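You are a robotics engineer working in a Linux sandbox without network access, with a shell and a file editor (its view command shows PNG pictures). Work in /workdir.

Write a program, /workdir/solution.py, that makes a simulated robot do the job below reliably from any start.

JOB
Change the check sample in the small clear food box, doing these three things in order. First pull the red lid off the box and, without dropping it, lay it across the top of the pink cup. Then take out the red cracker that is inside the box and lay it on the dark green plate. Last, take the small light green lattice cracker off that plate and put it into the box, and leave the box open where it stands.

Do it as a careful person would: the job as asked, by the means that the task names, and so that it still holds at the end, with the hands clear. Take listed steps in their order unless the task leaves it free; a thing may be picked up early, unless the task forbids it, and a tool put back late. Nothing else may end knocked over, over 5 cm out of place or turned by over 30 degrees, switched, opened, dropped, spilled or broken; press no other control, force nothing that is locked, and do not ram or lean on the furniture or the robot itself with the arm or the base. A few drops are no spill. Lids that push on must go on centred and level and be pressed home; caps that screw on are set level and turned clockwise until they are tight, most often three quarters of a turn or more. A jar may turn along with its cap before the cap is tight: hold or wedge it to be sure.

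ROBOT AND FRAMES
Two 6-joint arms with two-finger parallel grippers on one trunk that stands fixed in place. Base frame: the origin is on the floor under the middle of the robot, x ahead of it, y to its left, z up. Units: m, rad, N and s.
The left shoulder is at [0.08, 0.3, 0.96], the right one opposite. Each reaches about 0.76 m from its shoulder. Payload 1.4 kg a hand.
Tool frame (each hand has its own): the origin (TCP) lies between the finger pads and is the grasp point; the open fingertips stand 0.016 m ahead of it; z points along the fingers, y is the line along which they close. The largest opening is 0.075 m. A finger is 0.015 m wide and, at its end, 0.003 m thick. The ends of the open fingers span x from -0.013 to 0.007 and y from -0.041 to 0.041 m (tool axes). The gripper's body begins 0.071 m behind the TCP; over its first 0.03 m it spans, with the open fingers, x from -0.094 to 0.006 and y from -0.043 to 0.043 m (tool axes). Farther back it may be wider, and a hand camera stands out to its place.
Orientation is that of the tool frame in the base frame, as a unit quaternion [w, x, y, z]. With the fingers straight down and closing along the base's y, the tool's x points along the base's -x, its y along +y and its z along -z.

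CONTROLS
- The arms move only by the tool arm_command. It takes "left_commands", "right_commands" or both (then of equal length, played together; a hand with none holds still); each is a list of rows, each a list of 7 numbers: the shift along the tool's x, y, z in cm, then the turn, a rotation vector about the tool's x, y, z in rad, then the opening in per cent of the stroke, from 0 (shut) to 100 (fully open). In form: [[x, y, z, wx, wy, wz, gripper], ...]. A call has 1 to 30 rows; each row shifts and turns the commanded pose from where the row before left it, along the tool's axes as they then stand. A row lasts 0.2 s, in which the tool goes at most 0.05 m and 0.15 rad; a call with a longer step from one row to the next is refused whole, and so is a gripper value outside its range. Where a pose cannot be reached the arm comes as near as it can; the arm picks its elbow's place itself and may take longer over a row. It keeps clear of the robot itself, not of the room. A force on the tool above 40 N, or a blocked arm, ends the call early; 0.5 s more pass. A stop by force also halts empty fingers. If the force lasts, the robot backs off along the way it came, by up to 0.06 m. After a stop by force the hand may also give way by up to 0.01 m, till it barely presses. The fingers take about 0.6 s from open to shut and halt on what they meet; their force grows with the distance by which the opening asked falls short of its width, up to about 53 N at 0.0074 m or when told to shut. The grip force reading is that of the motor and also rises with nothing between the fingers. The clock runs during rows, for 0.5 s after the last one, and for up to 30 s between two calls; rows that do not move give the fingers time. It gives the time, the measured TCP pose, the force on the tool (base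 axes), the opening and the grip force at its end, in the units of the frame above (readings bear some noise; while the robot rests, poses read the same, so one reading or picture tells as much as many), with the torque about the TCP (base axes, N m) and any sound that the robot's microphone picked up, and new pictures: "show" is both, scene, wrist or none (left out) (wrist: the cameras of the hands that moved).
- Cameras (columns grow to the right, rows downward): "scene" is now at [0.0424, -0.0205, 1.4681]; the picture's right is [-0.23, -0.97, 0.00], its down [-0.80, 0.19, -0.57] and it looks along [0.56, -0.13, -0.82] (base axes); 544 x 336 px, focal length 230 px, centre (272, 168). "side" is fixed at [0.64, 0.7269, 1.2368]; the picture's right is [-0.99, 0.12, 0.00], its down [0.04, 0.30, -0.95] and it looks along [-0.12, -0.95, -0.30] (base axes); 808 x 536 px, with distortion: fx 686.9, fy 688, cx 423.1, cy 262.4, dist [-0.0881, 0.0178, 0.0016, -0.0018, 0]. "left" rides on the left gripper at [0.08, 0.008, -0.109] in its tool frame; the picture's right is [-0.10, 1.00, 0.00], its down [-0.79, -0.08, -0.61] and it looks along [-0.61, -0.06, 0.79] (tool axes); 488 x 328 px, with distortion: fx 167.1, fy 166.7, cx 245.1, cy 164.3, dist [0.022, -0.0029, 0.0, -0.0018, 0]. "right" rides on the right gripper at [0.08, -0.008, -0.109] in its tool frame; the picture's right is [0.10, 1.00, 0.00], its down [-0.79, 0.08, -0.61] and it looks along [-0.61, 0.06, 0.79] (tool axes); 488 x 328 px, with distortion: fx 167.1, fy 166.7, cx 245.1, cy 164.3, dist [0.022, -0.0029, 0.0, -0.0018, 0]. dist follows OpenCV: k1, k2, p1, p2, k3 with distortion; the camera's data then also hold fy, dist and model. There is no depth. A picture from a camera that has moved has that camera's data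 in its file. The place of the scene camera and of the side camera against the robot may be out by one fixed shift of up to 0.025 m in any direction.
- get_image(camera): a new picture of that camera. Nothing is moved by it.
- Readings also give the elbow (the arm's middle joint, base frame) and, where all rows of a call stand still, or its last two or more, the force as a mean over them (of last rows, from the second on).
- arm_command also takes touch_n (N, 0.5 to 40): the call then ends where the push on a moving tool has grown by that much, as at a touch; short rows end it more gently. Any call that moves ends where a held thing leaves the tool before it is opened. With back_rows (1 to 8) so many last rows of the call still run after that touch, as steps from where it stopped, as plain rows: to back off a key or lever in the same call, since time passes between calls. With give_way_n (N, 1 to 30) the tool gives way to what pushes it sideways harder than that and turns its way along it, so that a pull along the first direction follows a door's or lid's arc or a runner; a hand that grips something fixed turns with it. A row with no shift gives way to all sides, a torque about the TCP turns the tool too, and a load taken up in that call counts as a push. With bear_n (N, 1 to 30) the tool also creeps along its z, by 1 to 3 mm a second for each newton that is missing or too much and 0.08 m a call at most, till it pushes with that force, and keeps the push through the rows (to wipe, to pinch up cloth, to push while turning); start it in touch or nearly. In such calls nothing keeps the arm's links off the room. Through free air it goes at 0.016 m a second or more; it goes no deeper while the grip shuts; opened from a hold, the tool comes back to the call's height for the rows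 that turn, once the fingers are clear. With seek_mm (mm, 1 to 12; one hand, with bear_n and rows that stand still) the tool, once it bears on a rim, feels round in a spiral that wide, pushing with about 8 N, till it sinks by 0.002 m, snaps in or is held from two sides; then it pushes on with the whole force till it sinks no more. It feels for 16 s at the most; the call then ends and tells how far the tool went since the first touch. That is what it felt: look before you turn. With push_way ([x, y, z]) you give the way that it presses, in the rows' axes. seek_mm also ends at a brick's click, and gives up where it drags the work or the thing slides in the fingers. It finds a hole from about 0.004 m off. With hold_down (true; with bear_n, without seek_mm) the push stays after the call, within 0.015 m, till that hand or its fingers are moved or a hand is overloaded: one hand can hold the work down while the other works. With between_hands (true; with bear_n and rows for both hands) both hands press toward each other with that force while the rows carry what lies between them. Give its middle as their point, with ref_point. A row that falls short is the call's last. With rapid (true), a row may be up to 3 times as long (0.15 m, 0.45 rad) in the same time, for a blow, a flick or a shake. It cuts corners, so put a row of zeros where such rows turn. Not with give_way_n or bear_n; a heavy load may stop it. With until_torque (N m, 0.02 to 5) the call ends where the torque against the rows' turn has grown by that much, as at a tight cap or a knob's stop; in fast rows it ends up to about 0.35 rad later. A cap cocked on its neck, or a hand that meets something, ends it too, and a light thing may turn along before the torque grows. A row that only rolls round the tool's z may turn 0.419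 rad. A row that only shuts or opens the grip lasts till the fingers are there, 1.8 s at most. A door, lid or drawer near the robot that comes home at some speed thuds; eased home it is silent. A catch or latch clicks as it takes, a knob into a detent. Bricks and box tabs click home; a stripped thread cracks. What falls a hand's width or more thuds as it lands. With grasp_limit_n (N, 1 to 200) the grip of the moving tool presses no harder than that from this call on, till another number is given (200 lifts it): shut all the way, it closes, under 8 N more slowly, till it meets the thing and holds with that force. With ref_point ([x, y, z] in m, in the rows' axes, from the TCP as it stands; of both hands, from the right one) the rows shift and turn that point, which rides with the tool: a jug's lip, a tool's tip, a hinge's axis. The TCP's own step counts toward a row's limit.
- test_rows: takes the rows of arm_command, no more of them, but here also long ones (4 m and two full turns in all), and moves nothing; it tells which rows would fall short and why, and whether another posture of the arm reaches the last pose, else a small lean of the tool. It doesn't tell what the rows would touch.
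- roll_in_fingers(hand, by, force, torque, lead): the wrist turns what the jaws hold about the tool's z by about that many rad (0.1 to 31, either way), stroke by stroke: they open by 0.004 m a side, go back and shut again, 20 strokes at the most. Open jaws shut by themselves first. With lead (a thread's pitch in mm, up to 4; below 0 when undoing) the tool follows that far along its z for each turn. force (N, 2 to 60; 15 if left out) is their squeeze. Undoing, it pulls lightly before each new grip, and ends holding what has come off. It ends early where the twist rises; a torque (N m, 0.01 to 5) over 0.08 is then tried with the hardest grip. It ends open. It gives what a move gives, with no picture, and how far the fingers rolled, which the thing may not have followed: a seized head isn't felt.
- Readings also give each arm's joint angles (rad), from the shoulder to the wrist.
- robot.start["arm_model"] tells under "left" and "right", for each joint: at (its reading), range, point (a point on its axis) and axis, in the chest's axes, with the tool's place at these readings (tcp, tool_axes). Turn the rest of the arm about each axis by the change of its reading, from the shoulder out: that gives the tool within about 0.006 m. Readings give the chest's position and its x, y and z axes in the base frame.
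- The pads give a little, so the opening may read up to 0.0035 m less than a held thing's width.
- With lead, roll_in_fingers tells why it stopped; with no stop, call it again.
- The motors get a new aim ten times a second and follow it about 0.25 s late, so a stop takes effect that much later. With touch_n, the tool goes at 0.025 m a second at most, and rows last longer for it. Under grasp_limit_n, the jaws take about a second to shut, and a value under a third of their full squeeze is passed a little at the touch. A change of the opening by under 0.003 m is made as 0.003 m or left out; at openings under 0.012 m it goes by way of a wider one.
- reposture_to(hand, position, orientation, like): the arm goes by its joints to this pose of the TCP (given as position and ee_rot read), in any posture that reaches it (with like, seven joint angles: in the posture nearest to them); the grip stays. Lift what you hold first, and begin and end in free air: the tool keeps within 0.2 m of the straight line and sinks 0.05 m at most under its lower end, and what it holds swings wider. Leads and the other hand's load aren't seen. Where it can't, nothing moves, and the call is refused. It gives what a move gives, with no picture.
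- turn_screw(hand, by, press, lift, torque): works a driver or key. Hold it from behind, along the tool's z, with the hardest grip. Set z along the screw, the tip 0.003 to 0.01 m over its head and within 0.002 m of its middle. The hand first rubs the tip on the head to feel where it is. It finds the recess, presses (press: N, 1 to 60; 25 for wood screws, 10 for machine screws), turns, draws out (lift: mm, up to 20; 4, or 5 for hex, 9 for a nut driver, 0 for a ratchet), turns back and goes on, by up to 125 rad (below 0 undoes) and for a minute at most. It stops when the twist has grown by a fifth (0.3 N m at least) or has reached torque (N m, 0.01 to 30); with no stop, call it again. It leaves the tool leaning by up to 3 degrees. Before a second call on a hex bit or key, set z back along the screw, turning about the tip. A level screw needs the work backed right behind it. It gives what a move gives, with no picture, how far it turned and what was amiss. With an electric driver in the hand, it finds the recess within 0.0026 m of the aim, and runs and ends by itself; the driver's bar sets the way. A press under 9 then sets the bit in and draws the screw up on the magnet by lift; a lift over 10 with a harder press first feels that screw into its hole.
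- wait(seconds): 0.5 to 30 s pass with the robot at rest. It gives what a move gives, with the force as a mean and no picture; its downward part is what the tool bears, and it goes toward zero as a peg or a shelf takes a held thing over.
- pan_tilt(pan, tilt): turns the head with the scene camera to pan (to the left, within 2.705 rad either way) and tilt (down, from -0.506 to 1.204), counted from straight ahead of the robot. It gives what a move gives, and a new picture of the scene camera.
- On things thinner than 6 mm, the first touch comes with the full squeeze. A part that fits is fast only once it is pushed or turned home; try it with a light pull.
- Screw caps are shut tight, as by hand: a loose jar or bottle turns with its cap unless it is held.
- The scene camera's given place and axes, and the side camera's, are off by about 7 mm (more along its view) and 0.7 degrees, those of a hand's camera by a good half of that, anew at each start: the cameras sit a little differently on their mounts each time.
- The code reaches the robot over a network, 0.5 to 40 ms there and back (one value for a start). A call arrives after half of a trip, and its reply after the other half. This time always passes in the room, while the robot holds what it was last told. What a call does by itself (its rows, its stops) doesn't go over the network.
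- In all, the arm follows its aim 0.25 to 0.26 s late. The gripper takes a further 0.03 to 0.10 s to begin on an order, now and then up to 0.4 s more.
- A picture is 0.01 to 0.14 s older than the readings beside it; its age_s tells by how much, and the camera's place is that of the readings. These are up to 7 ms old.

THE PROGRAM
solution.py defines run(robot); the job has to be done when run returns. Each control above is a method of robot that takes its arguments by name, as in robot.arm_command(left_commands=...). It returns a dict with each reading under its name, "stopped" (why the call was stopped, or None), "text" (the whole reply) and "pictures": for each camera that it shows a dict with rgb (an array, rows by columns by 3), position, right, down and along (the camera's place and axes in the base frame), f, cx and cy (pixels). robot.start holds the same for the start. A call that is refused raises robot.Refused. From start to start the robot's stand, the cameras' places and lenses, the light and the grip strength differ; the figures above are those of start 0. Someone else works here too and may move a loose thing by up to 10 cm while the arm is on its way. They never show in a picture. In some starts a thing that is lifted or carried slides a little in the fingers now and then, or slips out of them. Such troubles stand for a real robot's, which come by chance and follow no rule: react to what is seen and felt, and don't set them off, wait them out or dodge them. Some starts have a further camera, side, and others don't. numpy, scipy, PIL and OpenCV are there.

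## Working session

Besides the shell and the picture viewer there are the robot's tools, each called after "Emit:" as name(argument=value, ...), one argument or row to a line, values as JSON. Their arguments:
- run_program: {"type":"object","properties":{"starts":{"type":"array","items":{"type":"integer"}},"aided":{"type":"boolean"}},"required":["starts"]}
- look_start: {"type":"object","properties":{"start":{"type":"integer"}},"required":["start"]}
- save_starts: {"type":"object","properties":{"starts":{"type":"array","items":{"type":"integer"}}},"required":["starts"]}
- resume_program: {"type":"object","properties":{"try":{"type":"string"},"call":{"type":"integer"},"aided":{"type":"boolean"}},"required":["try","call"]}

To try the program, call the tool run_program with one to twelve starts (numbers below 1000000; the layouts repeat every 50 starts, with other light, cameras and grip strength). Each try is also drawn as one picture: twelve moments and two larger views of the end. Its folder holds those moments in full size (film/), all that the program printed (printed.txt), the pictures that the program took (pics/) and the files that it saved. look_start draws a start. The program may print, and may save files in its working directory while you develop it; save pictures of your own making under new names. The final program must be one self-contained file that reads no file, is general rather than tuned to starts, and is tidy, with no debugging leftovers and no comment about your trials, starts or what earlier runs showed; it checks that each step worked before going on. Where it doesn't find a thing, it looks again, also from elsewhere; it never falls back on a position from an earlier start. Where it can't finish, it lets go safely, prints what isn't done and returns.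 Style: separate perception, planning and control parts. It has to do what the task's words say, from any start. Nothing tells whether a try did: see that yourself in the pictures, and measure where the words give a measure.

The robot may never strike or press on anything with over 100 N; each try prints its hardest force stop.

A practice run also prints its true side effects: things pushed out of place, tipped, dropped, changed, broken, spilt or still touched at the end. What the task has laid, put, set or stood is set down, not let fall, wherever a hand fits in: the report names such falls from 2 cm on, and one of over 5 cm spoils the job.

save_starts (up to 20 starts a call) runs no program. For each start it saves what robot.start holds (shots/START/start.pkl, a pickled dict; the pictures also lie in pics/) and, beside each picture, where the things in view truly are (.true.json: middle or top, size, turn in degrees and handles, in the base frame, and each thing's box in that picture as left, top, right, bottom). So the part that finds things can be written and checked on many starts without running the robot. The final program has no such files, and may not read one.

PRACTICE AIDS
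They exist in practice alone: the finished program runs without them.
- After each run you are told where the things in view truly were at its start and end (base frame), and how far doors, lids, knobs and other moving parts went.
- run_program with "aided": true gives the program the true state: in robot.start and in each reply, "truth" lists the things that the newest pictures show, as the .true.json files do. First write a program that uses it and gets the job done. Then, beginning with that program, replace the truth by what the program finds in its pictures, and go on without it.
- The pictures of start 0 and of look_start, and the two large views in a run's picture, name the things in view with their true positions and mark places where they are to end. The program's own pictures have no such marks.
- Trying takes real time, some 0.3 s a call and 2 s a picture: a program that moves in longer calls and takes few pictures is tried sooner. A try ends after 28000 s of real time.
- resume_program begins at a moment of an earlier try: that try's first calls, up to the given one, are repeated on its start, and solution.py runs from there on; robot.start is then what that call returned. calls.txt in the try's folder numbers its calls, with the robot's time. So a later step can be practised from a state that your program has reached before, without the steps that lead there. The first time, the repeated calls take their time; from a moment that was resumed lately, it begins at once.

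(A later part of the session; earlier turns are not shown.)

```bash
cd /workdir; grep -E "^[0-9]|food box" view/tab.txt | paste - - | cut -c1-260 | sed 's/\[0.162, 0.09, 0.061\]//; s/\[0.3[0-9]*, 0.[23][0-9]*, 0.88[0-9]*\] \[0.[34][0-9]*, -0.[23][0-9]*, 0.88[0-9]*\]//' ; grep -E "side plate|plastic cup|cracker|  lid" view/tab.txt | awk '{$1=$1};1' | sed -E 's/\[[^]]*\]//' | sort | uniq -c
```

```text
0 ['scene', 'right', 'left', 'side'] [-0.227, 0.965]  [0.0001, -0.0, 0.9599]	     food box [0.5, 0.03, 0.83]  0.0 [0.8, 0.861]
1 ['scene', 'right', 'left', 'side'] [-0.187, 1.147]  [0.0001, 0.0, 0.9601]	     food box [0.45, 0.13, 0.83]  0.0 [0.8, 0.861]
2 ['scene', 'right', 'left', 'side'] [-0.093, 0.946]  [0.0002, -0.0, 0.9599]	     food box [0.5, 0.08, 0.83]  0.0 [0.8, 0.861]
3 ['scene', 'right', 'left', 'side'] [0.258, 1.152]  [-0.0, -0.0, 0.9601]	     food box [0.4, 0.08, 0.83]  0.0 [0.8, 0.861]
4 ['scene', 'right', 'left', 'side'] [-0.264, 0.867]  [0.0, 0.0001, 0.9599]	     food box [0.45, 0.03, 0.83]  0.0 [0.8, 0.861]
5 ['scene', 'right', 'left', 'side'] [0.286, 0.88]  [-0.0001, 0.0002, 0.96]	     food box [0.45, 0.08, 0.83]  0.0 [0.8, 0.861]
6 ['scene', 'right', 'left', 'side'] [-0.051, 1.061]  [-0.0001, -0.0001, 0.96]	     food box [0.5, 0.03, 0.83]  0.0 [0.8, 0.861]
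7 ['scene', 'right', 'left', 'side'] [-0.082, 0.794]  [0.0001, -0.0, 0.9601]	     food box [0.45, 0.13, 0.83]  0.0 [0.8, 0.861]
8 ['scene', 'right', 'left', 'side'] [0.279, 1.121]  [-0.0001, -0.0001, 0.9601]	     food box [0.5, 0.08, 0.83]  0.0 [0.8, 0.861]
9 ['scene', 'right', 'left', 'side'] [0.052, 1.194]  [0.0, -0.0002, 0.96]	     food box [0.4, 0.08, 0.83]  0.0 [0.8, 0.861]
10 ['scene', 'right', 'left', 'side'] [-0.133, 1.182]  [0.0001, -0.0, 0.96]	     food box [0.45, 0.03, 0.83]  0.0 [0.8, 0.861]
11 ['scene', 'right', 'left', 'side'] [0.099, 1.164]  [-0.0, 0.0, 0.9599]	     food box [0.45, 0.08, 0.83]  0.0 [0.8, 0.861]
12 ['scene', 'right', 'left', 'side'] [-0.469, 0.852]  [-0.0002, -0.0, 0.96]	     food box [0.5, 0.03, 0.83]  0.0 [0.8, 0.861]
13 ['scene', 'right', 'left', 'side'] [0.44, 1.19]  [0.0, 0.0, 0.96]	     food box [0.45, 0.13, 0.83]  0.0 [0.8, 0.861]
14 ['scene', 'right', 'left', 'side'] [0.098, 0.995]  [0.0, 0.0001, 0.96]	     food box [0.5, 0.08, 0.83]  0.0 [0.8, 0.861]
15 ['scene', 'right', 'left', 'side'] [0.08, 1.058]  [0.0001, -0.0, 0.9602]	     food box [0.4, 0.08, 0.83]  0.0 [0.8, 0.861]
16 ['scene', 'right', 'left', 'side'] [-0.508, 1.044]  [-0.0002, -0.0001, 0.9599]	     food box [0.45, 0.03, 0.83]  0.0 [0.8, 0.861]
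17 ['scene', 'right', 'left', 'side'] [-0.073, 1.052]  [0.0, -0.0, 0.96]	     food box [0.45, 0.08, 0.83]  0.0 [0.8, 0.861]
18 ['scene', 'right', 'left', 'side'] [0.03, 1.124]  [-0.0001, -0.0001, 0.96]	     food box [0.5, 0.03, 0.83]  0.0 [0.8, 0.861]
19 ['scene', 'right', 'left', 'side'] [-0.297, 1.148]  [0.0001, -0.0, 0.96]	     food box [0.45, 0.13, 0.83]  0.0 [0.8, 0.861]
20 ['scene', 'right', 'left', 'side'] [-0.166, 1.054]  [-0.0001, 0.0001, 0.96]	     food box [0.5, 0.08, 0.83]  0.0 [0.8, 0.861]
21 ['scene', 'right', 'left', 'side'] [0.012, 0.969]  [0.0002, 0.0, 0.9599]	     food box [0.4, 0.08, 0.83]  0.0 [0.8, 0.861]
22 ['scene', 'right', 'left', 'side'] [-0.476, 0.881]  [0.0001, -0.0001, 0.9598]	     food box [0.45, 0.03, 0.83]  0.0 [0.8, 0.861]
23 ['scene', 'right', 'left', 'side'] [-0.152, 0.862]  [-0.0, -0.0, 0.96]	     food box [0.45, 0.08, 0.83]  0.0 [0.8, 0.861]
24 ['scene', 'right', 'left', 'side'] [0.159, 0.997] [0.3971, 0.303, 0.8913] [0.3968, -0.3025, 0.8845] [0.0, -0.0001, 0.9599]	     food box [0.5, 0.03, 0.83]  0.0 [0.8, 0.861]
25 ['scene', 'right', 'left', 'side'] [0.206, 1.042]  [0.0003, 0.0, 0.9599]	     food box [0.45, 0.13, 0.83]  0.0 [0.8, 0.861]
26 ['scene', 'right', 'left', 'side'] [-0.18, 0.888]  [0.0, -0.0, 0.96]	     food box [0.5, 0.08, 0.83]  0.0 [0.8, 0.861]
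27 ['scene', 'right', 'left', 'side'] [0.311, 0.869]  [-0.0001, 0.0002, 0.9601]	     food box [0.4, 0.08, 0.83]  0.0 [0.8, 0.861]
28 ['scene', 'right', 'left', 'side'] [-0.075, 0.967]  [-0.0, -0.0001, 0.96]	     food box [0.45, 0.03, 0.83]  0.0 [0.8, 0.861]
29 ['scene', 'right', 'left', 'side'] [0.054, 0.951]  [0.0002, -0.0001, 0.9599]	     food box [0.45, 0.08, 0.83]  0.0 [0.8, 0.861]
30 ['scene', 'right', 'left', 'side'] [0.319, 0.986]  [-0.0001, 0.0, 0.9601]	     food box [0.45, 0.13, 0.83]  0.0 [0.8, 0.861]
31 ['scene', 'right', 'left', 'side'] [0.19, 0.867]  [-0.0001, 0.0003, 0.96]	     food box [0.5, 0.08, 0.83]  0.0 [0.8, 0.861]
32 ['scene', 'right', 'left', 'side'] [-0.19, 1.122]  [-0.0002, -0.0002, 0.9599]	     food box [0.4, 0.08, 0.83]  0.0 [0.8, 0.861]
33 ['scene', 'right', 'left', 'side'] [-0.143, 0.949]  [0.0, 0.0001, 0.96]	     food box [0.45, 0.03, 0.83]  0.0 [0.8, 0.861]
34 ['scene', 'right', 'left', 'side'] [-0.3, 0.895]  [-0.0, -0.0, 0.9601]	     food box [0.45, 0.08, 0.83]  0.0 [0.8, 0.861]
35 ['scene', 'right', 'left', 'side'] [0.288, 1.051]  [0.0002, 0.0001, 0.9601]	     food box [0.45, 0.13, 0.83]  0.0 [0.8, 0.861]
36 ['scene', 'right', 'left', 'side'] [0.033, 1.033]  [-0.0, -0.0001, 0.9602]	     food box [0.5, 0.08, 0.83]  0.0 [0.8, 0.861]
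37 ['scene', 'right', 'left', 'side'] [-0.101, 1.011] [0.3993, 0.2994, 0.8943] [0.3977, -0.3004, 0.884] [-0.0, 0.0, 0.9601]	     food box [0.4, 0.08, 0.83]  0.0 [0.8, 0.861]
38 ['scene', 'right', 'left', 'side'] [0.143, 0.918]  [0.0002, -0.0, 0.9601]	     food box [0.45, 0.03, 0.83]  0.0 [0.8, 0.861]
39 ['scene', 'right', 'left', 'side'] [0.045, 1.009] [0.3952, 0.3003, 0.891] [0.3969, -0.3025, 0.8845] [0.0, -0.0, 0.9599]	     food box [0.45, 0.08, 0.83]  0.0 [0.8, 0.861]
40 ['scene', 'right', 'left', 'side'] [0.042, 0.867]  [0.0, -0.0001, 0.9599]	     food box [0.5, 0.08, 0.83]  0.0 [0.8, 0.861]
41 ['scene', 'right', 'left', 'side'] [-0.122, 0.899]  [0.0002, 0.0001, 0.96]	     food box [0.4, 0.08, 0.83]  0.0 [0.8, 0.861]
42 ['scene', 'right', 'left', 'side'] [-0.344, 1.197]  [-0.0001, -0.0, 0.9601]	     food box [0.45, 0.03, 0.83]  0.0 [0.8, 0.861]
43 ['scene', 'right', 'left', 'side'] [-0.106, 1.044]  [0.0001, 0.0, 0.9601]	     food box [0.45, 0.08, 0.83]  0.0 [0.8, 0.861]
44 ['scene', 'right', 'left', 'side'] [-0.485, 0.977] [0.3933, 0.2993, 0.89] [0.3977, -0.3021, 0.8846] [0.0, 0.0, 0.9601]	     food box [0.45, 0.03, 0.83]  0.0 [0.8, 0.861]
45 ['scene', 'right', 'left', 'side'] [-0.106, 0.892]  [-0.0, -0.0001, 0.9599]	     food box [0.45, 0.08, 0.83]  0.0 [0.8, 0.861]
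46 ['scene', 'right', 'left', 'side'] [-0.316, 1.173]  [0.0001, 0.0002, 0.9602]	     food box [0.45, 0.03, 0.83]  0.0 [0.8, 0.861]
47 ['scene', 'right', 'left', 'side'] [-0.482, 0.969]  [-0.0001, 0.0, 0.9599]	     food box [0.45, 0.08, 0.83]  0.0 [0.8, 0.861]
48 ['scene', 'right', 'left', 'side'] [-0.407, 1.143]  [0.0, 0.0001, 0.96]	     food box [0.45, 0.08, 0.83]  0.0 [0.8, 0.861]
49 ['scene', 'right', 'left', 'side'] [-0.333, 0.866]  [-0.0002, -0.0, 0.9598]	     food box [0.45, 0.08, 0.83]  0.0 [0.8, 0.861]
50 ['scene', 'right', 'left', 'side'] [-0.321, 0.972]  [-0.0001, -0.0001, 0.96]	     food box [0.5, 0.03, 0.83]  0.0 [0.8, 0.861]
51 ['scene', 'right', 'left', 'side'] [-0.108, 1.009]  [0.0, 0.0, 0.96]	     food box [0.45, 0.13, 0.83]  0.0 [0.8, 0.861]
52 ['scene', 'right', 'left', 'side'] [-0.358, 0.902]  [0.0, -0.0002, 0.9601]	     food box [0.5, 0.08, 0.83]  0.0 [0.8, 0.861]
53 ['scene', 'right', 'left', 'side'] [-0.028, 1.084]  [-0.0, 0.0, 0.9599]	     food box [0.4, 0.08, 0.83]  0.0 [0.8, 0.861]
54 ['scene', 'right', 'left', 'side'] [-0.232, 1.065]  [-0.0001, 0.0001, 0.9598]	     food box [0.45, 0.03, 0.83]  0.0 [0.8, 0.861]
55 ['scene', 'right', 'left', 'side'] [-0.086, 1.175]  [-0.0001, -0.0, 0.9599]	     food box [0.45, 0.08, 0.83]  0.0 [0.8, 0.861]
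56 ['scene', 'right', 'left', 'side'] [-0.379, 0.852]  [-0.0, -0.0, 0.9602]	     food box [0.5, 0.03, 0.83]  0.0 [0.8, 0.861]
57 ['scene', 'right', 'left', 'side'] [-0.105, 0.857]  [0.0001, -0.0001, 0.9599]	     food box [0.45, 0.13, 0.83]  0.0 [0.8, 0.861]
58 ['scene', 'right', 'left', 'side'] [-0.037, 0.916]  [0.0, 0.0001, 0.96]	     food box [0.5, 0.08, 0.83]  0.0 [0.8, 0.861]
59 ['scene', 'right', 'left', 'side'] [0.059, 0.848]  [0.0, -0.0001, 0.96]	     food box [0.4, 0.08, 0.83]  0.0 [0.8, 0.861]
     60 cracker  [0.028, 0.028, 0.016] -90.0 [0.806, 0.823]
     59 cracker  [0.031, 0.031, 0.016] -90.0 [0.804, 0.82]
     60 lid  [0.17, 0.098, 0.017] 0.0 [0.851, 0.868]
     60 plastic cup  [0.074, 0.072, 0.1] -90.0 [0.8, 0.9]
     60 side plate  [0.2, 0.197, 0.02] -90.0 [0.8, 0.82]
```

```bash
cd /workdir; cat > tools/mont.py <<'E'
import sys,cv2,numpy as np
out=sys.argv[1]; cols=int(sys.argv[2]); sc=float(sys.argv[3]); fs=sys.argv[4:]
ims=[cv2.imread(f) for f in fs]
h=max(i.shape[0] for i in ims); w=max(i.shape[1] for i in ims)
rows=(len(ims)+cols-1)//cols
M=np.zeros((rows*h,cols*w,3),np.uint8)
for k,i in enumerate(ims):
    M[k//cols*h:k//cols*h+i.shape[0],k%cols*w:k%cols*w+i.shape[1]]=i
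M=cv2.resize(M,None,fx=sc,fy=sc,interpolation=cv2.INTER_CUBIC if sc>1 else cv2.INTER_AREA)
for k,f in enumerate(fs):
    cv2.putText(M,f[-28:],(int(k%cols*w*sc)+3,int(k//cols*h*sc)+12),0,0.4,(0,255,255),1)
cv2.imwrite(out,M)
E
python3 tools/mont.py view/a.png 3 1 $(for s in 0 1 2 3 4 5 7 8 9 12 13 14; do echo shots/$s/pics/000_scene.png; done)
python3 - <<'E'
import cv2
i=cv2.imread('/workdir/shots/0/pics/000_side.png')
cv2.imwrite('/workdir/view/b.png',cv2.resize(i[280:480,260:560],None,fx=5,fy=5,interpolation=cv2.INTER_CUBIC))
E
```

```text
(no output)
```

View /workdir/view/a.png

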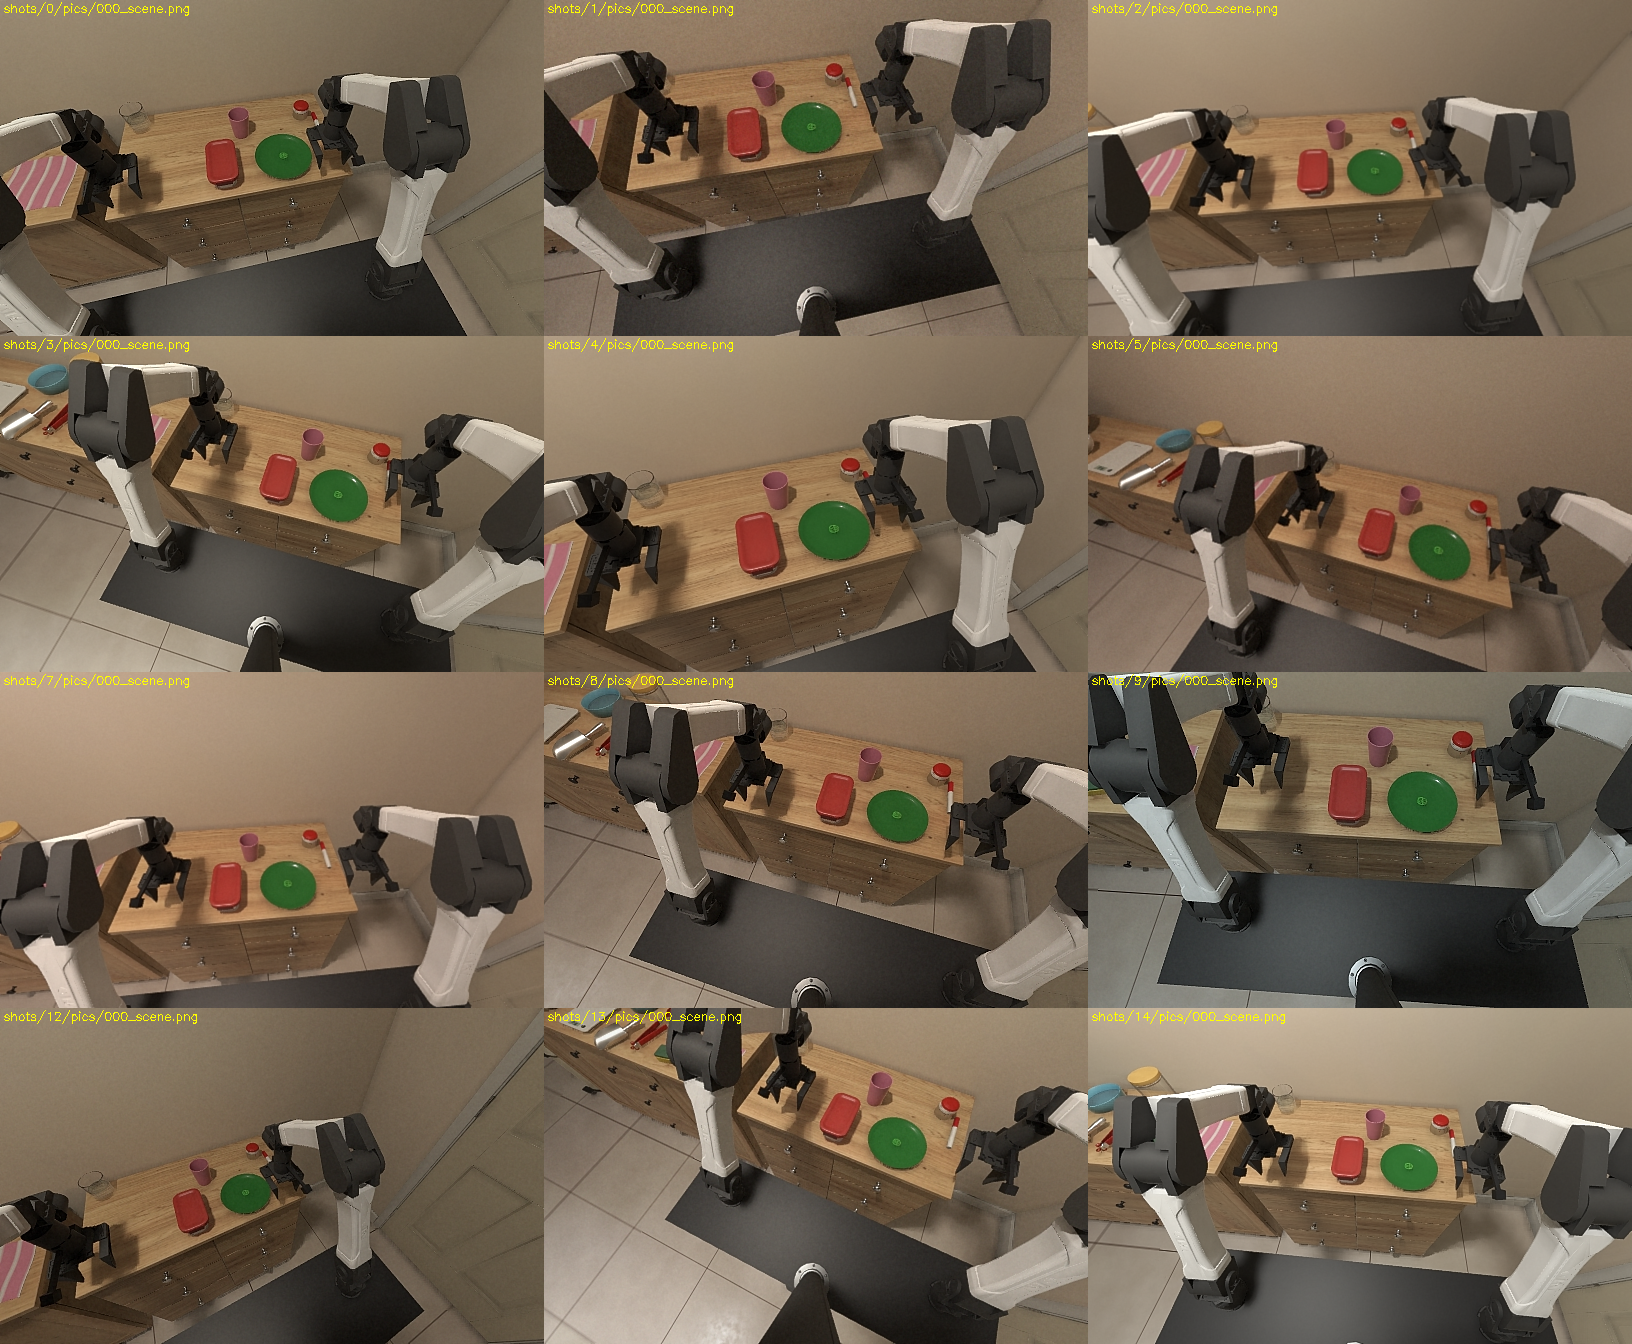

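View /workdir/view/b.png

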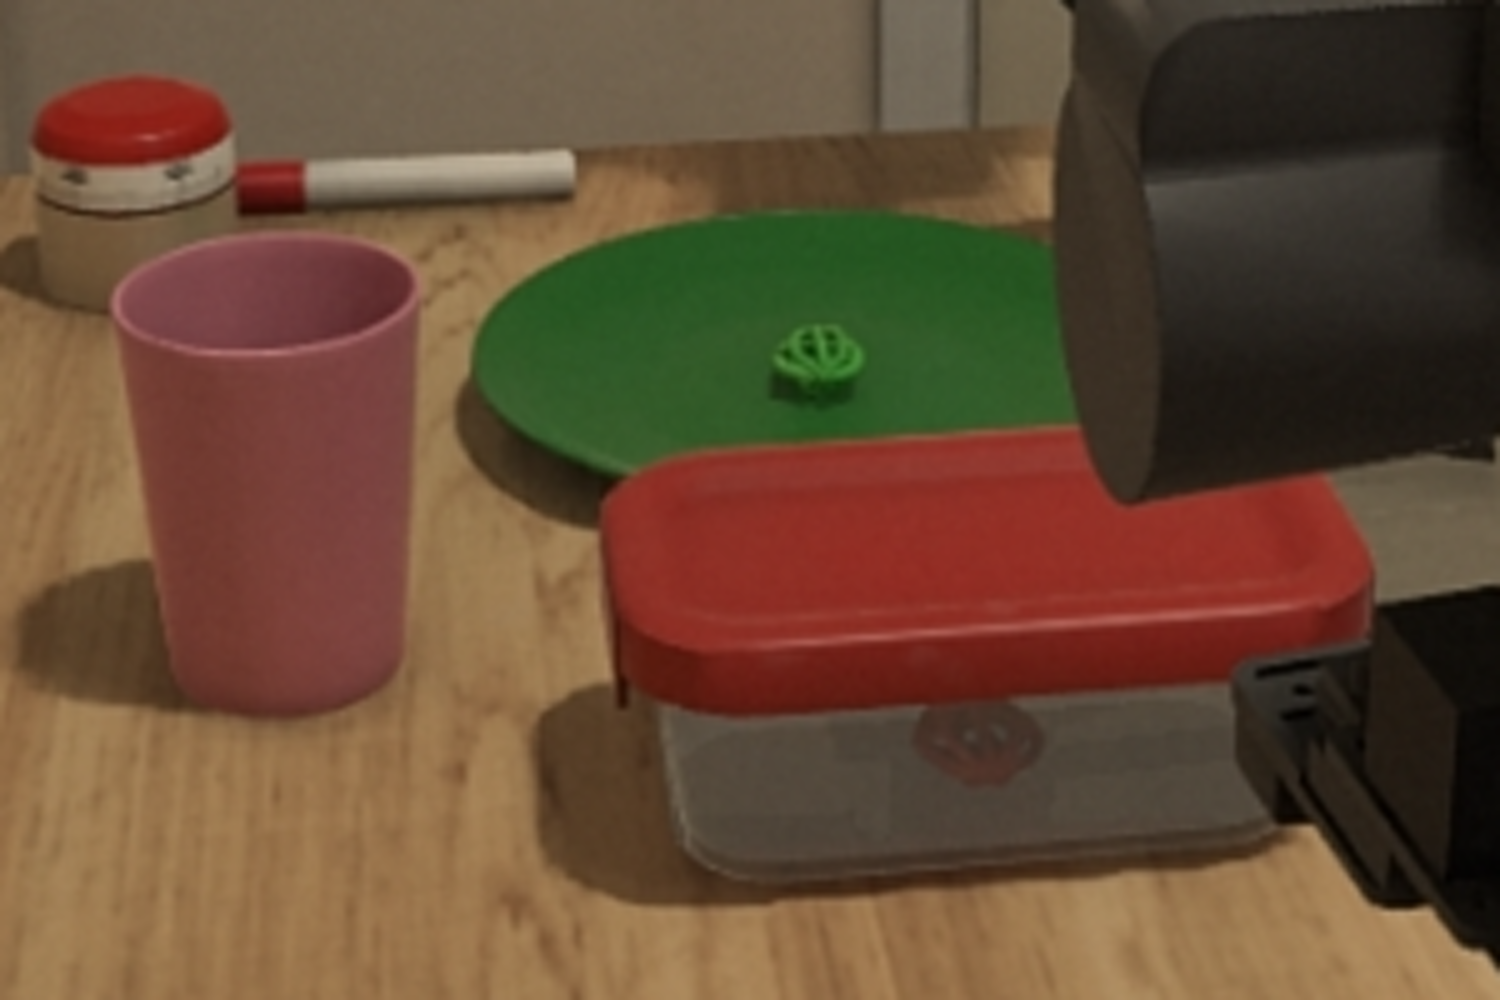

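```bash
cd /workdir; python3 - <<'E'
import cv2,json,numpy as np
ims=[]
for s in range(60):
    T=json.load(open(f'shots/{s}/pics/000_side.true.json'))['things']
    c=json.load(open(f'shots/{s}/pics/000_side.json'))
    l=[t for t in T if t['name']=='lid']
    print(s,c['position'],c['f'],l[0].get('box') if l else None)
E
```

```text
0 [0.64, 0.7269, 1.2368] 686.9 [379, 365, 535, 424]
1 [0.6556, -0.5673, 1.3818] 584.4 [424, 243, 542, 305]
2 [0.6767, 0.7022, 1.1564] 686.9 [270, 380, 452, 457]
3 [0.0691, 0.689, 1.1746] 686.9 [286, 329, 448, 397]
4 [0.0481, 0.9946, 1.4552] 686.9 [308, 291, 407, 334]
5 [0.0899, 0.9958, 1.392] 686.9 [364, 313, 452, 357]
6 [0.6399, -0.7457, 1.1797] 598.2 [449, 277, 579, 326]
7 [0.6398, -0.6598, 1.2196] 618.1 [466, 271, 556, 321]
8 [0.7099, 1.0364, 1.2904] 686.9 [392, 334, 507, 376]
9 [0.1254, -0.7063, 1.1957] 686.9 [321, 283, 460, 337]
10 [0.0134, 0.6944, 1.133] 686.9 [305, 333, 449, 389]
11 [-0.1874, 0.9082, 1.2995] 686.9 [324, 295, 420, 343]
12 [0.6587, 0.7355, 1.1959] 686.9 [370, 358, 518, 412]
13 [0.2155, -0.6926, 1.1968] 686.9 [417, 195, 549, 239]
14 [0.6678, -0.7094, 1.1297] 619.0 [458, 283, 588, 328]
15 [0.2471, -0.7045, 1.274] 645.9 [361, 268, 487, 317]
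16 [-0.1688, 0.974, 1.2466] 686.9 [331, 294, 428, 334]
17 [0.0044, -0.6445, 1.1485] 686.9 [360, 283, 491, 335]
18 [0.6882, -0.7331, 1.1692] 597.2 [458, 281, 587, 332]
19 [0.628, 0.6794, 1.1503] 685.7 [289, 385, 455, 459]
20 [0.5175, 0.7439, 1.1076] 686.9 [258, 384, 440, 441]
21 [0.0964, -0.7044, 1.1628] 686.9 [370, 312, 499, 361]
22 [0.0854, 0.9665, 1.5467] 686.9 [313, 267, 414, 313]
23 [-0.0698, -0.948, 1.3648] 686.9 [365, 265, 462, 308]
24 [0.6617, -0.7085, 1.2772] 577.9 [423, 253, 544, 305]
25 [0.0185, 0.5934, 1.2452] 686.9 [258, 298, 380, 388]
26 [0.6651, -0.6654, 1.2822] 584.8 [433, 260, 542, 314]
27 [0.1755, -0.7336, 1.1301] 686.9 [280, 312, 418, 359]
28 [0.2645, 0.735, 1.2861] 679.8 [295, 305, 400, 362]
29 [0.6626, -0.651, 1.2722] 582.0 [445, 264, 543, 319]
30 [0.0204, -0.6228, 1.1745] 686.9 [329, 276, 463, 332]
31 [0.6987, -0.7001, 1.1213] 619.4 [445, 290, 578, 338]
32 [0.2677, -0.7109, 1.2621] 646.5 [361, 277, 490, 326]
33 [0.2317, 0.754, 1.2132] 686.9 [249, 283, 387, 330]
34 [-0.0071, 0.6162, 1.2176] 686.9 [271, 290, 411, 364]
35 [0.1777, -0.6582, 1.2656] 686.9 [337, 167, 470, 224]
36 [0.5591, 0.7381, 1.1422] 686.9 [268, 375, 442, 437]
37 [0.0504, -0.6799, 1.1952] 686.9 [377, 280, 512, 333]
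38 [0.0651, 0.7073, 1.195] 686.9 [276, 289, 422, 347]
39 [0.5931, 0.7124, 1.1437] 686.9 [283, 383, 451, 450]
40 [0.6805, 0.6895, 1.2047] 686.9 [369, 364, 539, 434]
41 [0.0829, -0.9409, 1.5356] 686.9 [408, 268, 506, 311]
42 [0.2452, 0.7241, 1.2988] 684.4 [351, 302, 475, 360]
43 [-0.4355, 1.2471, 1.2311] 686.9 [349, 305, 419, 333]
44 [0.0733, 0.7182, 1.1346] 686.9 [333, 332, 466, 389]
45 [0.0228, -0.6542, 1.1519] 686.9 [368, 291, 502, 343]
46 [0.216, 0.7285, 1.2582] 686.9 [343, 311, 473, 374]
47 [-0.1564, 0.9495, 1.1922] 686.9 [321, 312, 411, 352]
48 [0.645, 0.6994, 1.114] 686.9 [280, 382, 462, 451]
49 [0.006, -0.6463, 1.1443] 686.9 [358, 279, 489, 328]
50 [0.5952, 0.7598, 1.1515] 686.9 [277, 364, 421, 418]
51 [0.6417, -0.667, 1.1813] 621.6 [468, 281, 595, 327]
52 [0.6487, -0.9448, 1.5406] 686.9 [438, 247, 532, 291]
53 [0.0856, -0.7102, 1.1243] 686.9 [371, 306, 508, 352]
54 [0.1553, 1.0781, 1.3106] 686.9 [373, 300, 449, 337]
55 [0.2499, 0.7156, 1.2261] 669.1 [290, 324, 405, 383]
56 [0.7118, -0.7074, 1.2305] 583.2 [405, 261, 528, 313]
57 [0.1205, -0.6759, 1.1441] 686.9 [327, 293, 444, 341]
58 [0.5842, -0.9418, 1.568] 686.9 [429, 248, 525, 291]
59 [0.1076, -0.9464, 1.5372] 686.9 [409, 261, 507, 304]
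```

Emit:
look_start(
  start=3,
)

```text
time_s: 0.0
left_position: [0.3976, 0.2978, 0.8847]
left_ee_rot: [0.001, 0.005, 1.0, -0.002]
left_contact_force: [0.8, 0.2, 0.4]
left_moment: [-0.03, -0.03, -0.03]
left_width: 0.075
left_gripper_force: 0.1
left_joint angles: [0.005, 0.468, 0.0, 1.627, 1.045, 1.567, -0.005]
left_elbow: [0.1991, 0.299, 1.1961]
right_position: [0.3978, -0.3012, 0.8843]
right_ee_rot: [0.002, -0.004, 1.0, -0.004]
right_contact_force: [-0.2, 0.6, -0.1]
right_moment: [-0.02, -0.02, -0.01]
right_width: 0.075
right_gripper_force: 0.2
right_joint angles: [0.002, 0.468, 0.0, 1.628, 1.042, 1.578, -0.005]
right_elbow: [0.1991, -0.3002, 1.196]
chest position: [-0.0, -0.0, 0.9601]
chest axes: [[1.0, 0.0, 0.0], [0.0, 1.0, 0.0], [0.0, 0.0, 1.0]]
head pan, tilt: [0.258, 1.152]
pictures: runs/004_start3/pics/000_scene.png, runs/004_start3/pics/000_right.png, runs/004_start3/pics/000_left.png, runs/004_start3/pics/000_side.png
```

```bash
cd /workdir; python3 - <<'E'
import cv2,json,numpy as np
ims=[]
for s in [2,3,10,19,20,25,34,39,48,9,27,14]:
    T=json.load(open(f'shots/{s}/pics/000_side.true.json'))['things']
    b=[t for t in T if t['name']=='lid'][0]['box']
    i=cv2.imread(f'shots/{s}/pics/000_side.png')
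    cx=(b[0]+b[2])//2; cy=(b[1]+b[3])//2+15
    c=cv2.getRectSubPix(i,(210,140),(cx,cy))
    c=cv2.resize(c,None,fx=3,fy=3,interpolation=cv2.INTER_CUBIC)
    ims.append(c)
M=np.vstack([np.hstack(ims[k:k+3]) for k in range(0,12,3)])
cv2.imwrite('view/a.png',M)
E
```

```text
(no output)
```

View /workdir/view/a.png

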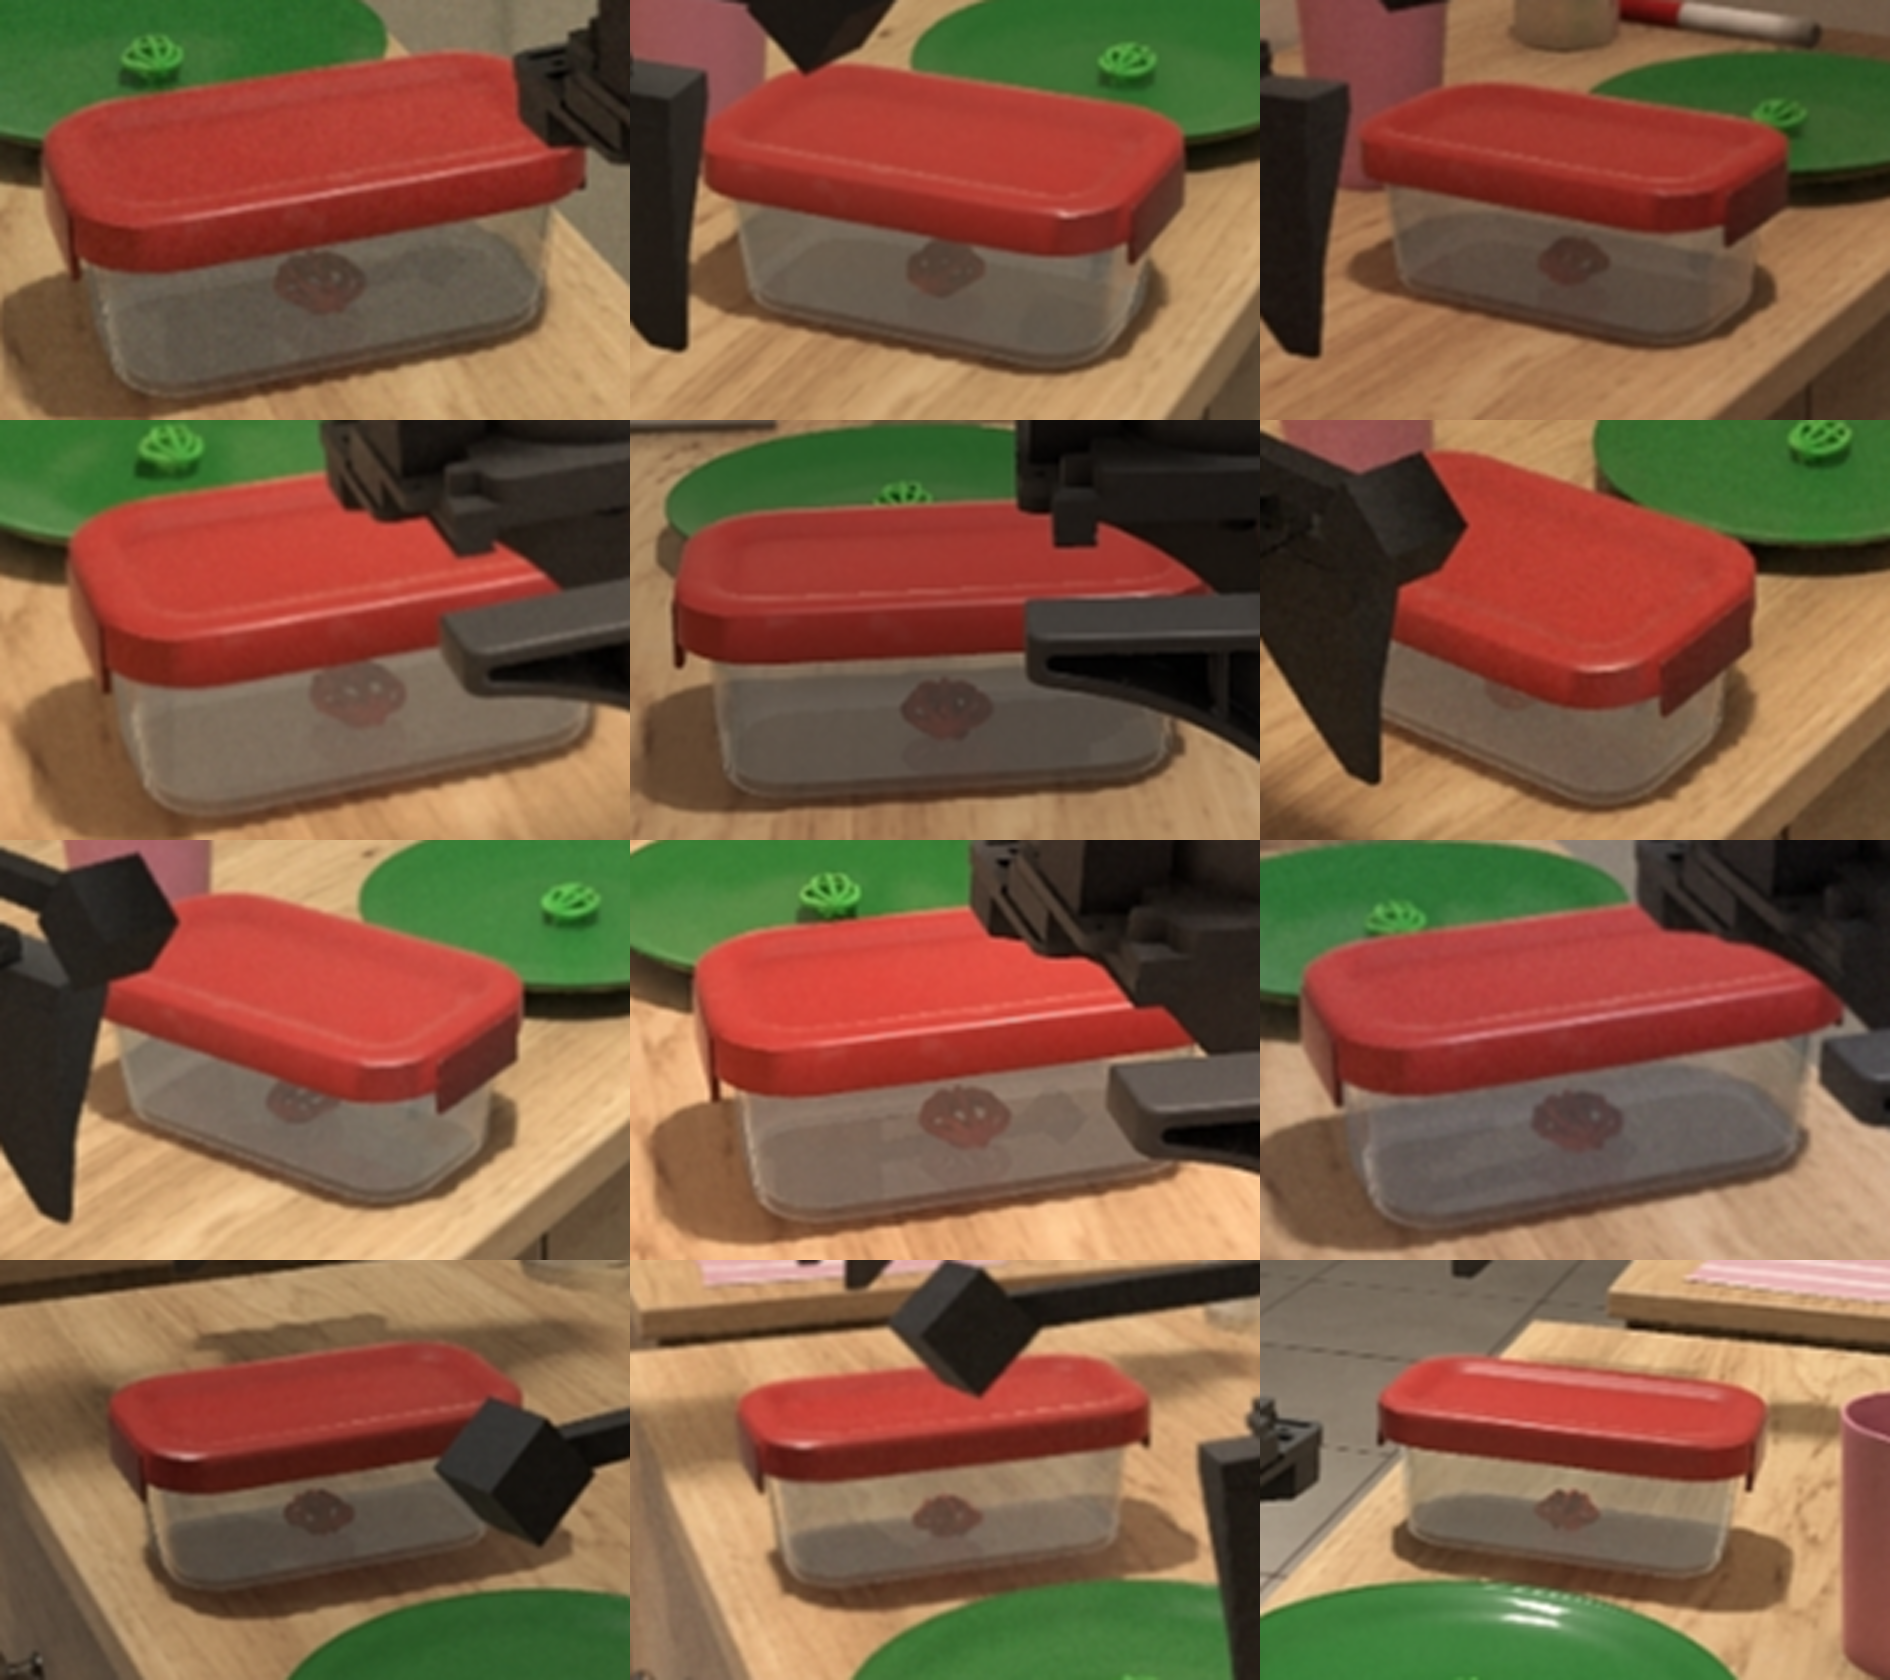

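```bash
cd /workdir; cat > tools/kin.py <<'E'
import numpy as np,pickle
from scipy.spatial.transform import Rotation as Ro
from scipy.optimize import least_squares
S=pickle.load(open('/workdir/shots/0/start.pkl','rb'))
AM=S['arm_model']
def fk(h,q,full=False):
    m=AM[h]; R=np.eye(3); t=np.zeros(3); pts=[]
    for k in range(7):
        a=np.array(m['axis'][k]); p=np.array(m['point'][k])
        pts.append(R@p+t+[0,0,0.96])
        if not a.any(): continue
        Q=Ro.from_rotvec(a/np.linalg.norm(a)*(q[k]-m['at'][k])).as_matrix()
        t=t+R@(p-Q@p); R=R@Q
    out=R@np.array(m['tcp'])+t+[0,0,0.96], R@np.array(m['tool_axes']).T
    return out+(pts,) if full else out
def ik(h,p,R,q0=None):
    m=AM[h]; idx=[0,1,3,4,5,6]; rg=np.array(m['range'])[idx]
    def ex(x):
        q=np.zeros(7); q[idx]=x; return q
    def f(x):
        a,b=fk(h,ex(x)); return np.r_[a-p,0.2*Ro.from_matrix(b@R.T).as_rotvec()]
    x0=np.array(m['at'] if q0 is None else q0)[idx]
    r=least_squares(f,np.clip(x0,rg[:,0]+1e-3,rg[:,1]-1e-3),bounds=(rg[:,0],rg[:,1]))
    return ex(r.x),np.linalg.norm(r.fun),np.minimum(r.x-rg[:,0],rg[:,1]-r.x).min()
def frame(z,y):
    z=np.array(z,float); z/=np.linalg.norm(z); y=np.array(y,float); y=y-z*(y@z); y/=np.linalg.norm(y)
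    return np.c_[np.cross(y,z),y,z]
E
python3 - <<'E'
import sys; sys.path.insert(0,'/workdir/tools')
from kin import *
np.set_printoptions(precision=2,suppress=True)
for bx,by in [(0.5,0.03),(0.45,0.13),(0.4,0.08)]:
  print('box',bx,by)
  for name,h,off,z,y in [('L side horiz y up','left',(0,0.055,0.86),(0,-1,0),(0,0,1)),('L side horiz y dn','left',(0,0.055,0.86),(0,-1,0),(0,0,-1)),
     ('L side 30 y up','left',(0,0.055,0.86),(0,-1,-.58),(0,0,1)),('L side 30 y dn','left',(0,0.055,0.86),(0,-1,-.58),(0,0,-1)),
     ('R side horiz y up','right',(0,-0.055,0.86),(0,1,0),(0,0,1)),('R side horiz y dn','right',(0,-0.055,0.86),(0,1,0),(0,0,-1)),
     ('R end horiz','right',(-0.07,0,0.82),(1,0,0),(0,1,0)),('R end 30','right',(-0.07,0,0.82),(1,0,-0.58),(0,1,0)),('R end 45','right',(-0.07,0,0.82),(1,0,-1),(0,1,0)),
     ('L end horiz','left',(-0.07,0,0.82),(1,0,0),(0,1,0)),('L end 30','left',(-0.07,0,0.82),(1,0,-0.58),(0,1,0)),('L end 45','left',(-0.07,0,0.82),(1,0,-1),(0,1,0)),
     ]:
    q,e,m=ik(h,np.array([bx,by,0])+off,frame(z,y))
    print('  ',name,q,round(e,4),round(m,2))
E
```

```text
box 0.5 0.03
   L side horiz y up [ 0.12  1.02  0.    2.04 -1.49  0.12 -1.57] 0.0 0.05
   L side horiz y dn [ 0.1   1.17  0.    1.58 -1.18  0.1   1.57] 0.0 0.07
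   L side 30 y up [ 0.25  0.63  0.    2.18 -0.6   0.55 -2.06] 0.0684 0.0
   L side 30 y dn [0.15 0.97 0.   1.23 0.7  0.54 0.28] 0.0 0.51
   R side horiz y up [ 0.22  1.19  0.    1.52 -1.14  0.22  1.57] 0.0 0.19
   R side horiz y dn [ 0.27  1.03  0.    1.98 -1.45  0.27 -1.57] 0.0 0.09
   R end horiz [ 1.02  0.99  0.    2.1  -1.52  2.59 -0.  ] 0.0 0.02
   R end 30 [ 0.93  0.65  0.    1.94 -0.25  2.33  0.59] 0.0 0.77
   R end 45 [0.86 0.66 0.   1.72 0.18 2.14 0.69] 0.0 0.97
   L end horiz [ 0.92  0.88  0.    2.32 -1.54  2.51  0.07] 0.0111 0.0
   L end 30 [ 0.83  0.53  0.    2.18 -0.43  2.26  0.5 ] 0.0 0.85
   L end 45 [0.76 0.53 0.   1.97 0.02 2.08 0.59] 0.0 1.03
box 0.45 0.13
   L side horiz y up [-0.1   0.8   0.    2.37 -1.11  0.03 -2.06] 0.0287 0.0
   L side horiz y dn [-0.11  1.19  0.    1.18  1.54  0.08 -0.77] 0.017 0.0
   L side 30 y up [ 0.01  0.61  0.    2.5  -0.96  0.36 -2.06] 0.0972 0.0
   L side 30 y dn [-0.07  0.86  0.    1.43  0.97  0.53 -0.13] 0.0 0.49
   R side horiz y up [ 0.45  1.16  0.    1.61 -1.19  0.45  1.57] 0.0 0.34
   R side horiz y dn [ 0.54  1.02  0.    2.02 -1.47  0.54 -1.57] 0.0 0.07
   R end horiz [ 1.23  1.09  0.    1.76 -1.28  2.8   0.  ] 0.0 0.26
   R end 30 [1.14 0.84 0.   1.53 0.14 2.47 0.83] 0.0 0.63
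   R end 45 [1.07 0.88 0.   1.31 0.51 2.24 0.92] 0.0 0.87
   L end horiz [ 0.85  0.63  0.    2.74 -1.54  2.46  0.19] 0.0375 0.0
   L end 30 [ 0.71  0.28  0.    2.65 -0.71  2.17  0.41] 0.0 0.4
   L end 45 [ 0.63  0.22  0.    2.45 -0.21  2.    0.48] 0.0 0.6
box 0.4 0.08
   L side horiz y up [ 0.01  0.85  0.    2.52 -1.54  0.03 -1.84] 0.006 0.0
   L side horiz y dn [-0.01  1.12  0.    1.41  1.54  0.03 -0.93] 0.0064 0.0
   L side 30 y up [ 0.21  0.42  0.    2.67 -0.88  0.55 -2.06] 0.0774 0.0
   L side 30 y dn [0.05 0.64 0.   1.83 0.58 0.53 0.11] 0.0 0.49
   R side horiz y up [ 0.39  1.04  0.    1.96 -1.43  0.39  1.57] 0.0 0.11
   R side horiz y dn [ 0.49  0.89  0.    2.33 -1.54  0.48 -1.67] 0.0107 0.0
   R end horiz [ 1.3   0.99  0.    2.07 -1.5   2.88  0.  ] 0.0 0.04
   R end 30 [1.2  0.65 0.   1.88 0.05 2.51 0.91] 0.0 0.6
   R end 45 [1.12 0.65 0.   1.73 0.36 2.26 0.97] 0.0 0.85
   L end horiz [ 1.14  0.71  0.    2.69 -1.54  2.74  0.26] 0.0257 0.0
   L end 30 [ 0.98  0.27  0.    2.6  -0.49  2.37  0.64] 0.0 0.45
   L end 45 [ 0.88  0.22  0.    2.43 -0.07  2.14  0.7 ] 0.0 0.63
```

```bash
cd /workdir; mkdir -p exp; cat > exp/lib.py <<'E'
import numpy as np, cv2, pickle
from scipy.spatial.transform import Rotation as Ro
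np.set_printoptions(precision=4,suppress=True,linewidth=200)
def frame(z,y):
    z=np.array(z,float); z/=np.linalg.norm(z); y=np.array(y,float); y=y-z*(y@z); y/=np.linalg.norm(y)
    return np.c_[np.cross(y,z),y,z]
def qR(q): return Ro.from_quat([q[1],q[2],q[3],q[0]]).as_matrix()
def rv(R): return Ro.from_matrix(R).as_rotvec()
def ex(w): return Ro.from_rotvec(w).as_matrix()
LOG=[]
def keep(r):
    LOG.append({k:v for k,v in r.items() if k!='pictures'}|{'pictures':{c:{a:b for a,b in p.items() if a!='rgb'} for c,p in (r.get('pictures') or {}).items()}})
    pickle.dump(LOG,open('log.pkl','wb'))
def thing(r,name):
    t=r.get('truth')
    if isinstance(t,dict): t=t.get('things',t)
    return [x for x in (t or []) if x['name']==name]
class Arm:
    def __init__(s,robot,h):
        s.robot=robot; s.h=h; s.take(robot.start); s.cp=s.p.copy(); s.cR=s.R.copy(); s.g=min(100,s.w/0.075*100)
    def take(s,r):
        h=s.h; s.r=r
        s.p=np.array(r[h+'_position']); s.R=qR(r[h+'_ee_rot']); s.F=np.array(r[h+'_contact_force']); s.w=r[h+'_width']; s.q=np.array(r[h+'_joint angles']); s.gf=r[h+'_gripper_force']
    def rows(s,p,R,g,step,turn,n=None):
        d=p-s.cp; w=rv(s.cR.T@R)
        n=n or max(1,int(np.ceil(max(np.linalg.norm(d)/step,np.linalg.norm(w)/turn)-1e-9)))
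        out=[]; Q=s.cR.copy()
        for k in range(n):
            out.append([*(Q.T@d/n*100),*(w/n),g]); Q=Q@ex(w/n)
        return [[float(v) for v in r] for r in out]
    def go(s,p=None,R=None,g=None,step=0.03,turn=0.12,tag='',hold=0,**kw):
        p=s.cp if p is None else np.array(p,float); R=s.cR if R is None else R
        if g is not None: s.g=g
        rows=s.rows(p,R,s.g,step,turn)+[[0,0,0,0,0,0,s.g]]*hold
        while rows:
            k2=dict(kw)
            if len(rows)>30: k2.pop('show',None)
            r=s.robot.arm_command(**{s.h+'_commands':rows[:30]},**k2); rows=rows[30:]
            s.take(r); keep(r)
            if r['stopped']: break
        s.cp=p.copy(); s.cR=R.copy()
        print(f"[{len(LOG)}] {s.h} {tag} t={r['time_s']} cmd {p} got {s.p} d(mm) {np.round((s.p-p)*1e3,1)} rot {np.round(np.degrees(rv(s.R@R.T)),1)} F {s.F} w {s.w} gf {s.gf} stop {r['stopped']}")
        if r['stopped']: s.cp=s.p.copy(); s.cR=s.R.copy(); print(r['text'])
        return r
def show(r,*names):
    for n in names:
        for t in thing(r,n): print('     ',n,t['centre'],'yaw',t.get('yaw'),'tilt',t.get('tilt'),t.get('foot_top_z'))
E
cat > exp/e1.py <<'E'
def run(robot):
    print(robot.start.keys()); print(robot.start['truth'])
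    L=Arm(robot,'left'); Rr=Arm(robot,'right')
    b=np.array(thing(robot.start,'lid')[0]['centre'])
    D=frame((0,0,-1),(0,1,0))
    r=L.go(L.cp+[0,0,0.1],D,tag='up'); print(r['text']); print(r.keys())
    for k in range(3): L.go(tag='still')
    for k in range(4): L.go(L.cp+[0,0,-0.002],tag='small')
    for k in range(4): L.go(L.cp+[0.002,0,0],tag='small')
    for k in range(4): L.go(L.cp+[0,0.002,0],tag='small')
    r=L.go(b+[0,0,0.1],D,tag='above',show='both'); print(r['text'])
    r=L.go(b+[0,0,0.04],D,tag='above',show='both')
    r=L.go(b+[0,0,0.04],D,g=0,tag='above',show='both')
    r=L.go(b+[0,0.15,0.08],D,g=100)
    S=frame((0,-1,-.58),(0,0,-1))
    r=L.go(b+[0,0.12,0.03],S,tag='side',show='both')
    r=robot.get_image(camera='side'); print(r['text'])
    r=L.go(b+[0,0.08,0.0],S,tag='side',show='both')
    r=robot.get_image(camera='side')
    r=robot.get_image(camera='right')
E
cat > mk.sh <<'E'
#!/bin/sh
cat /workdir/exp/lib.py /workdir/exp/$1.py > /workdir/solution.py
E
chmod +x mk.sh; ./mk.sh e1
```

```text
(no output)
```

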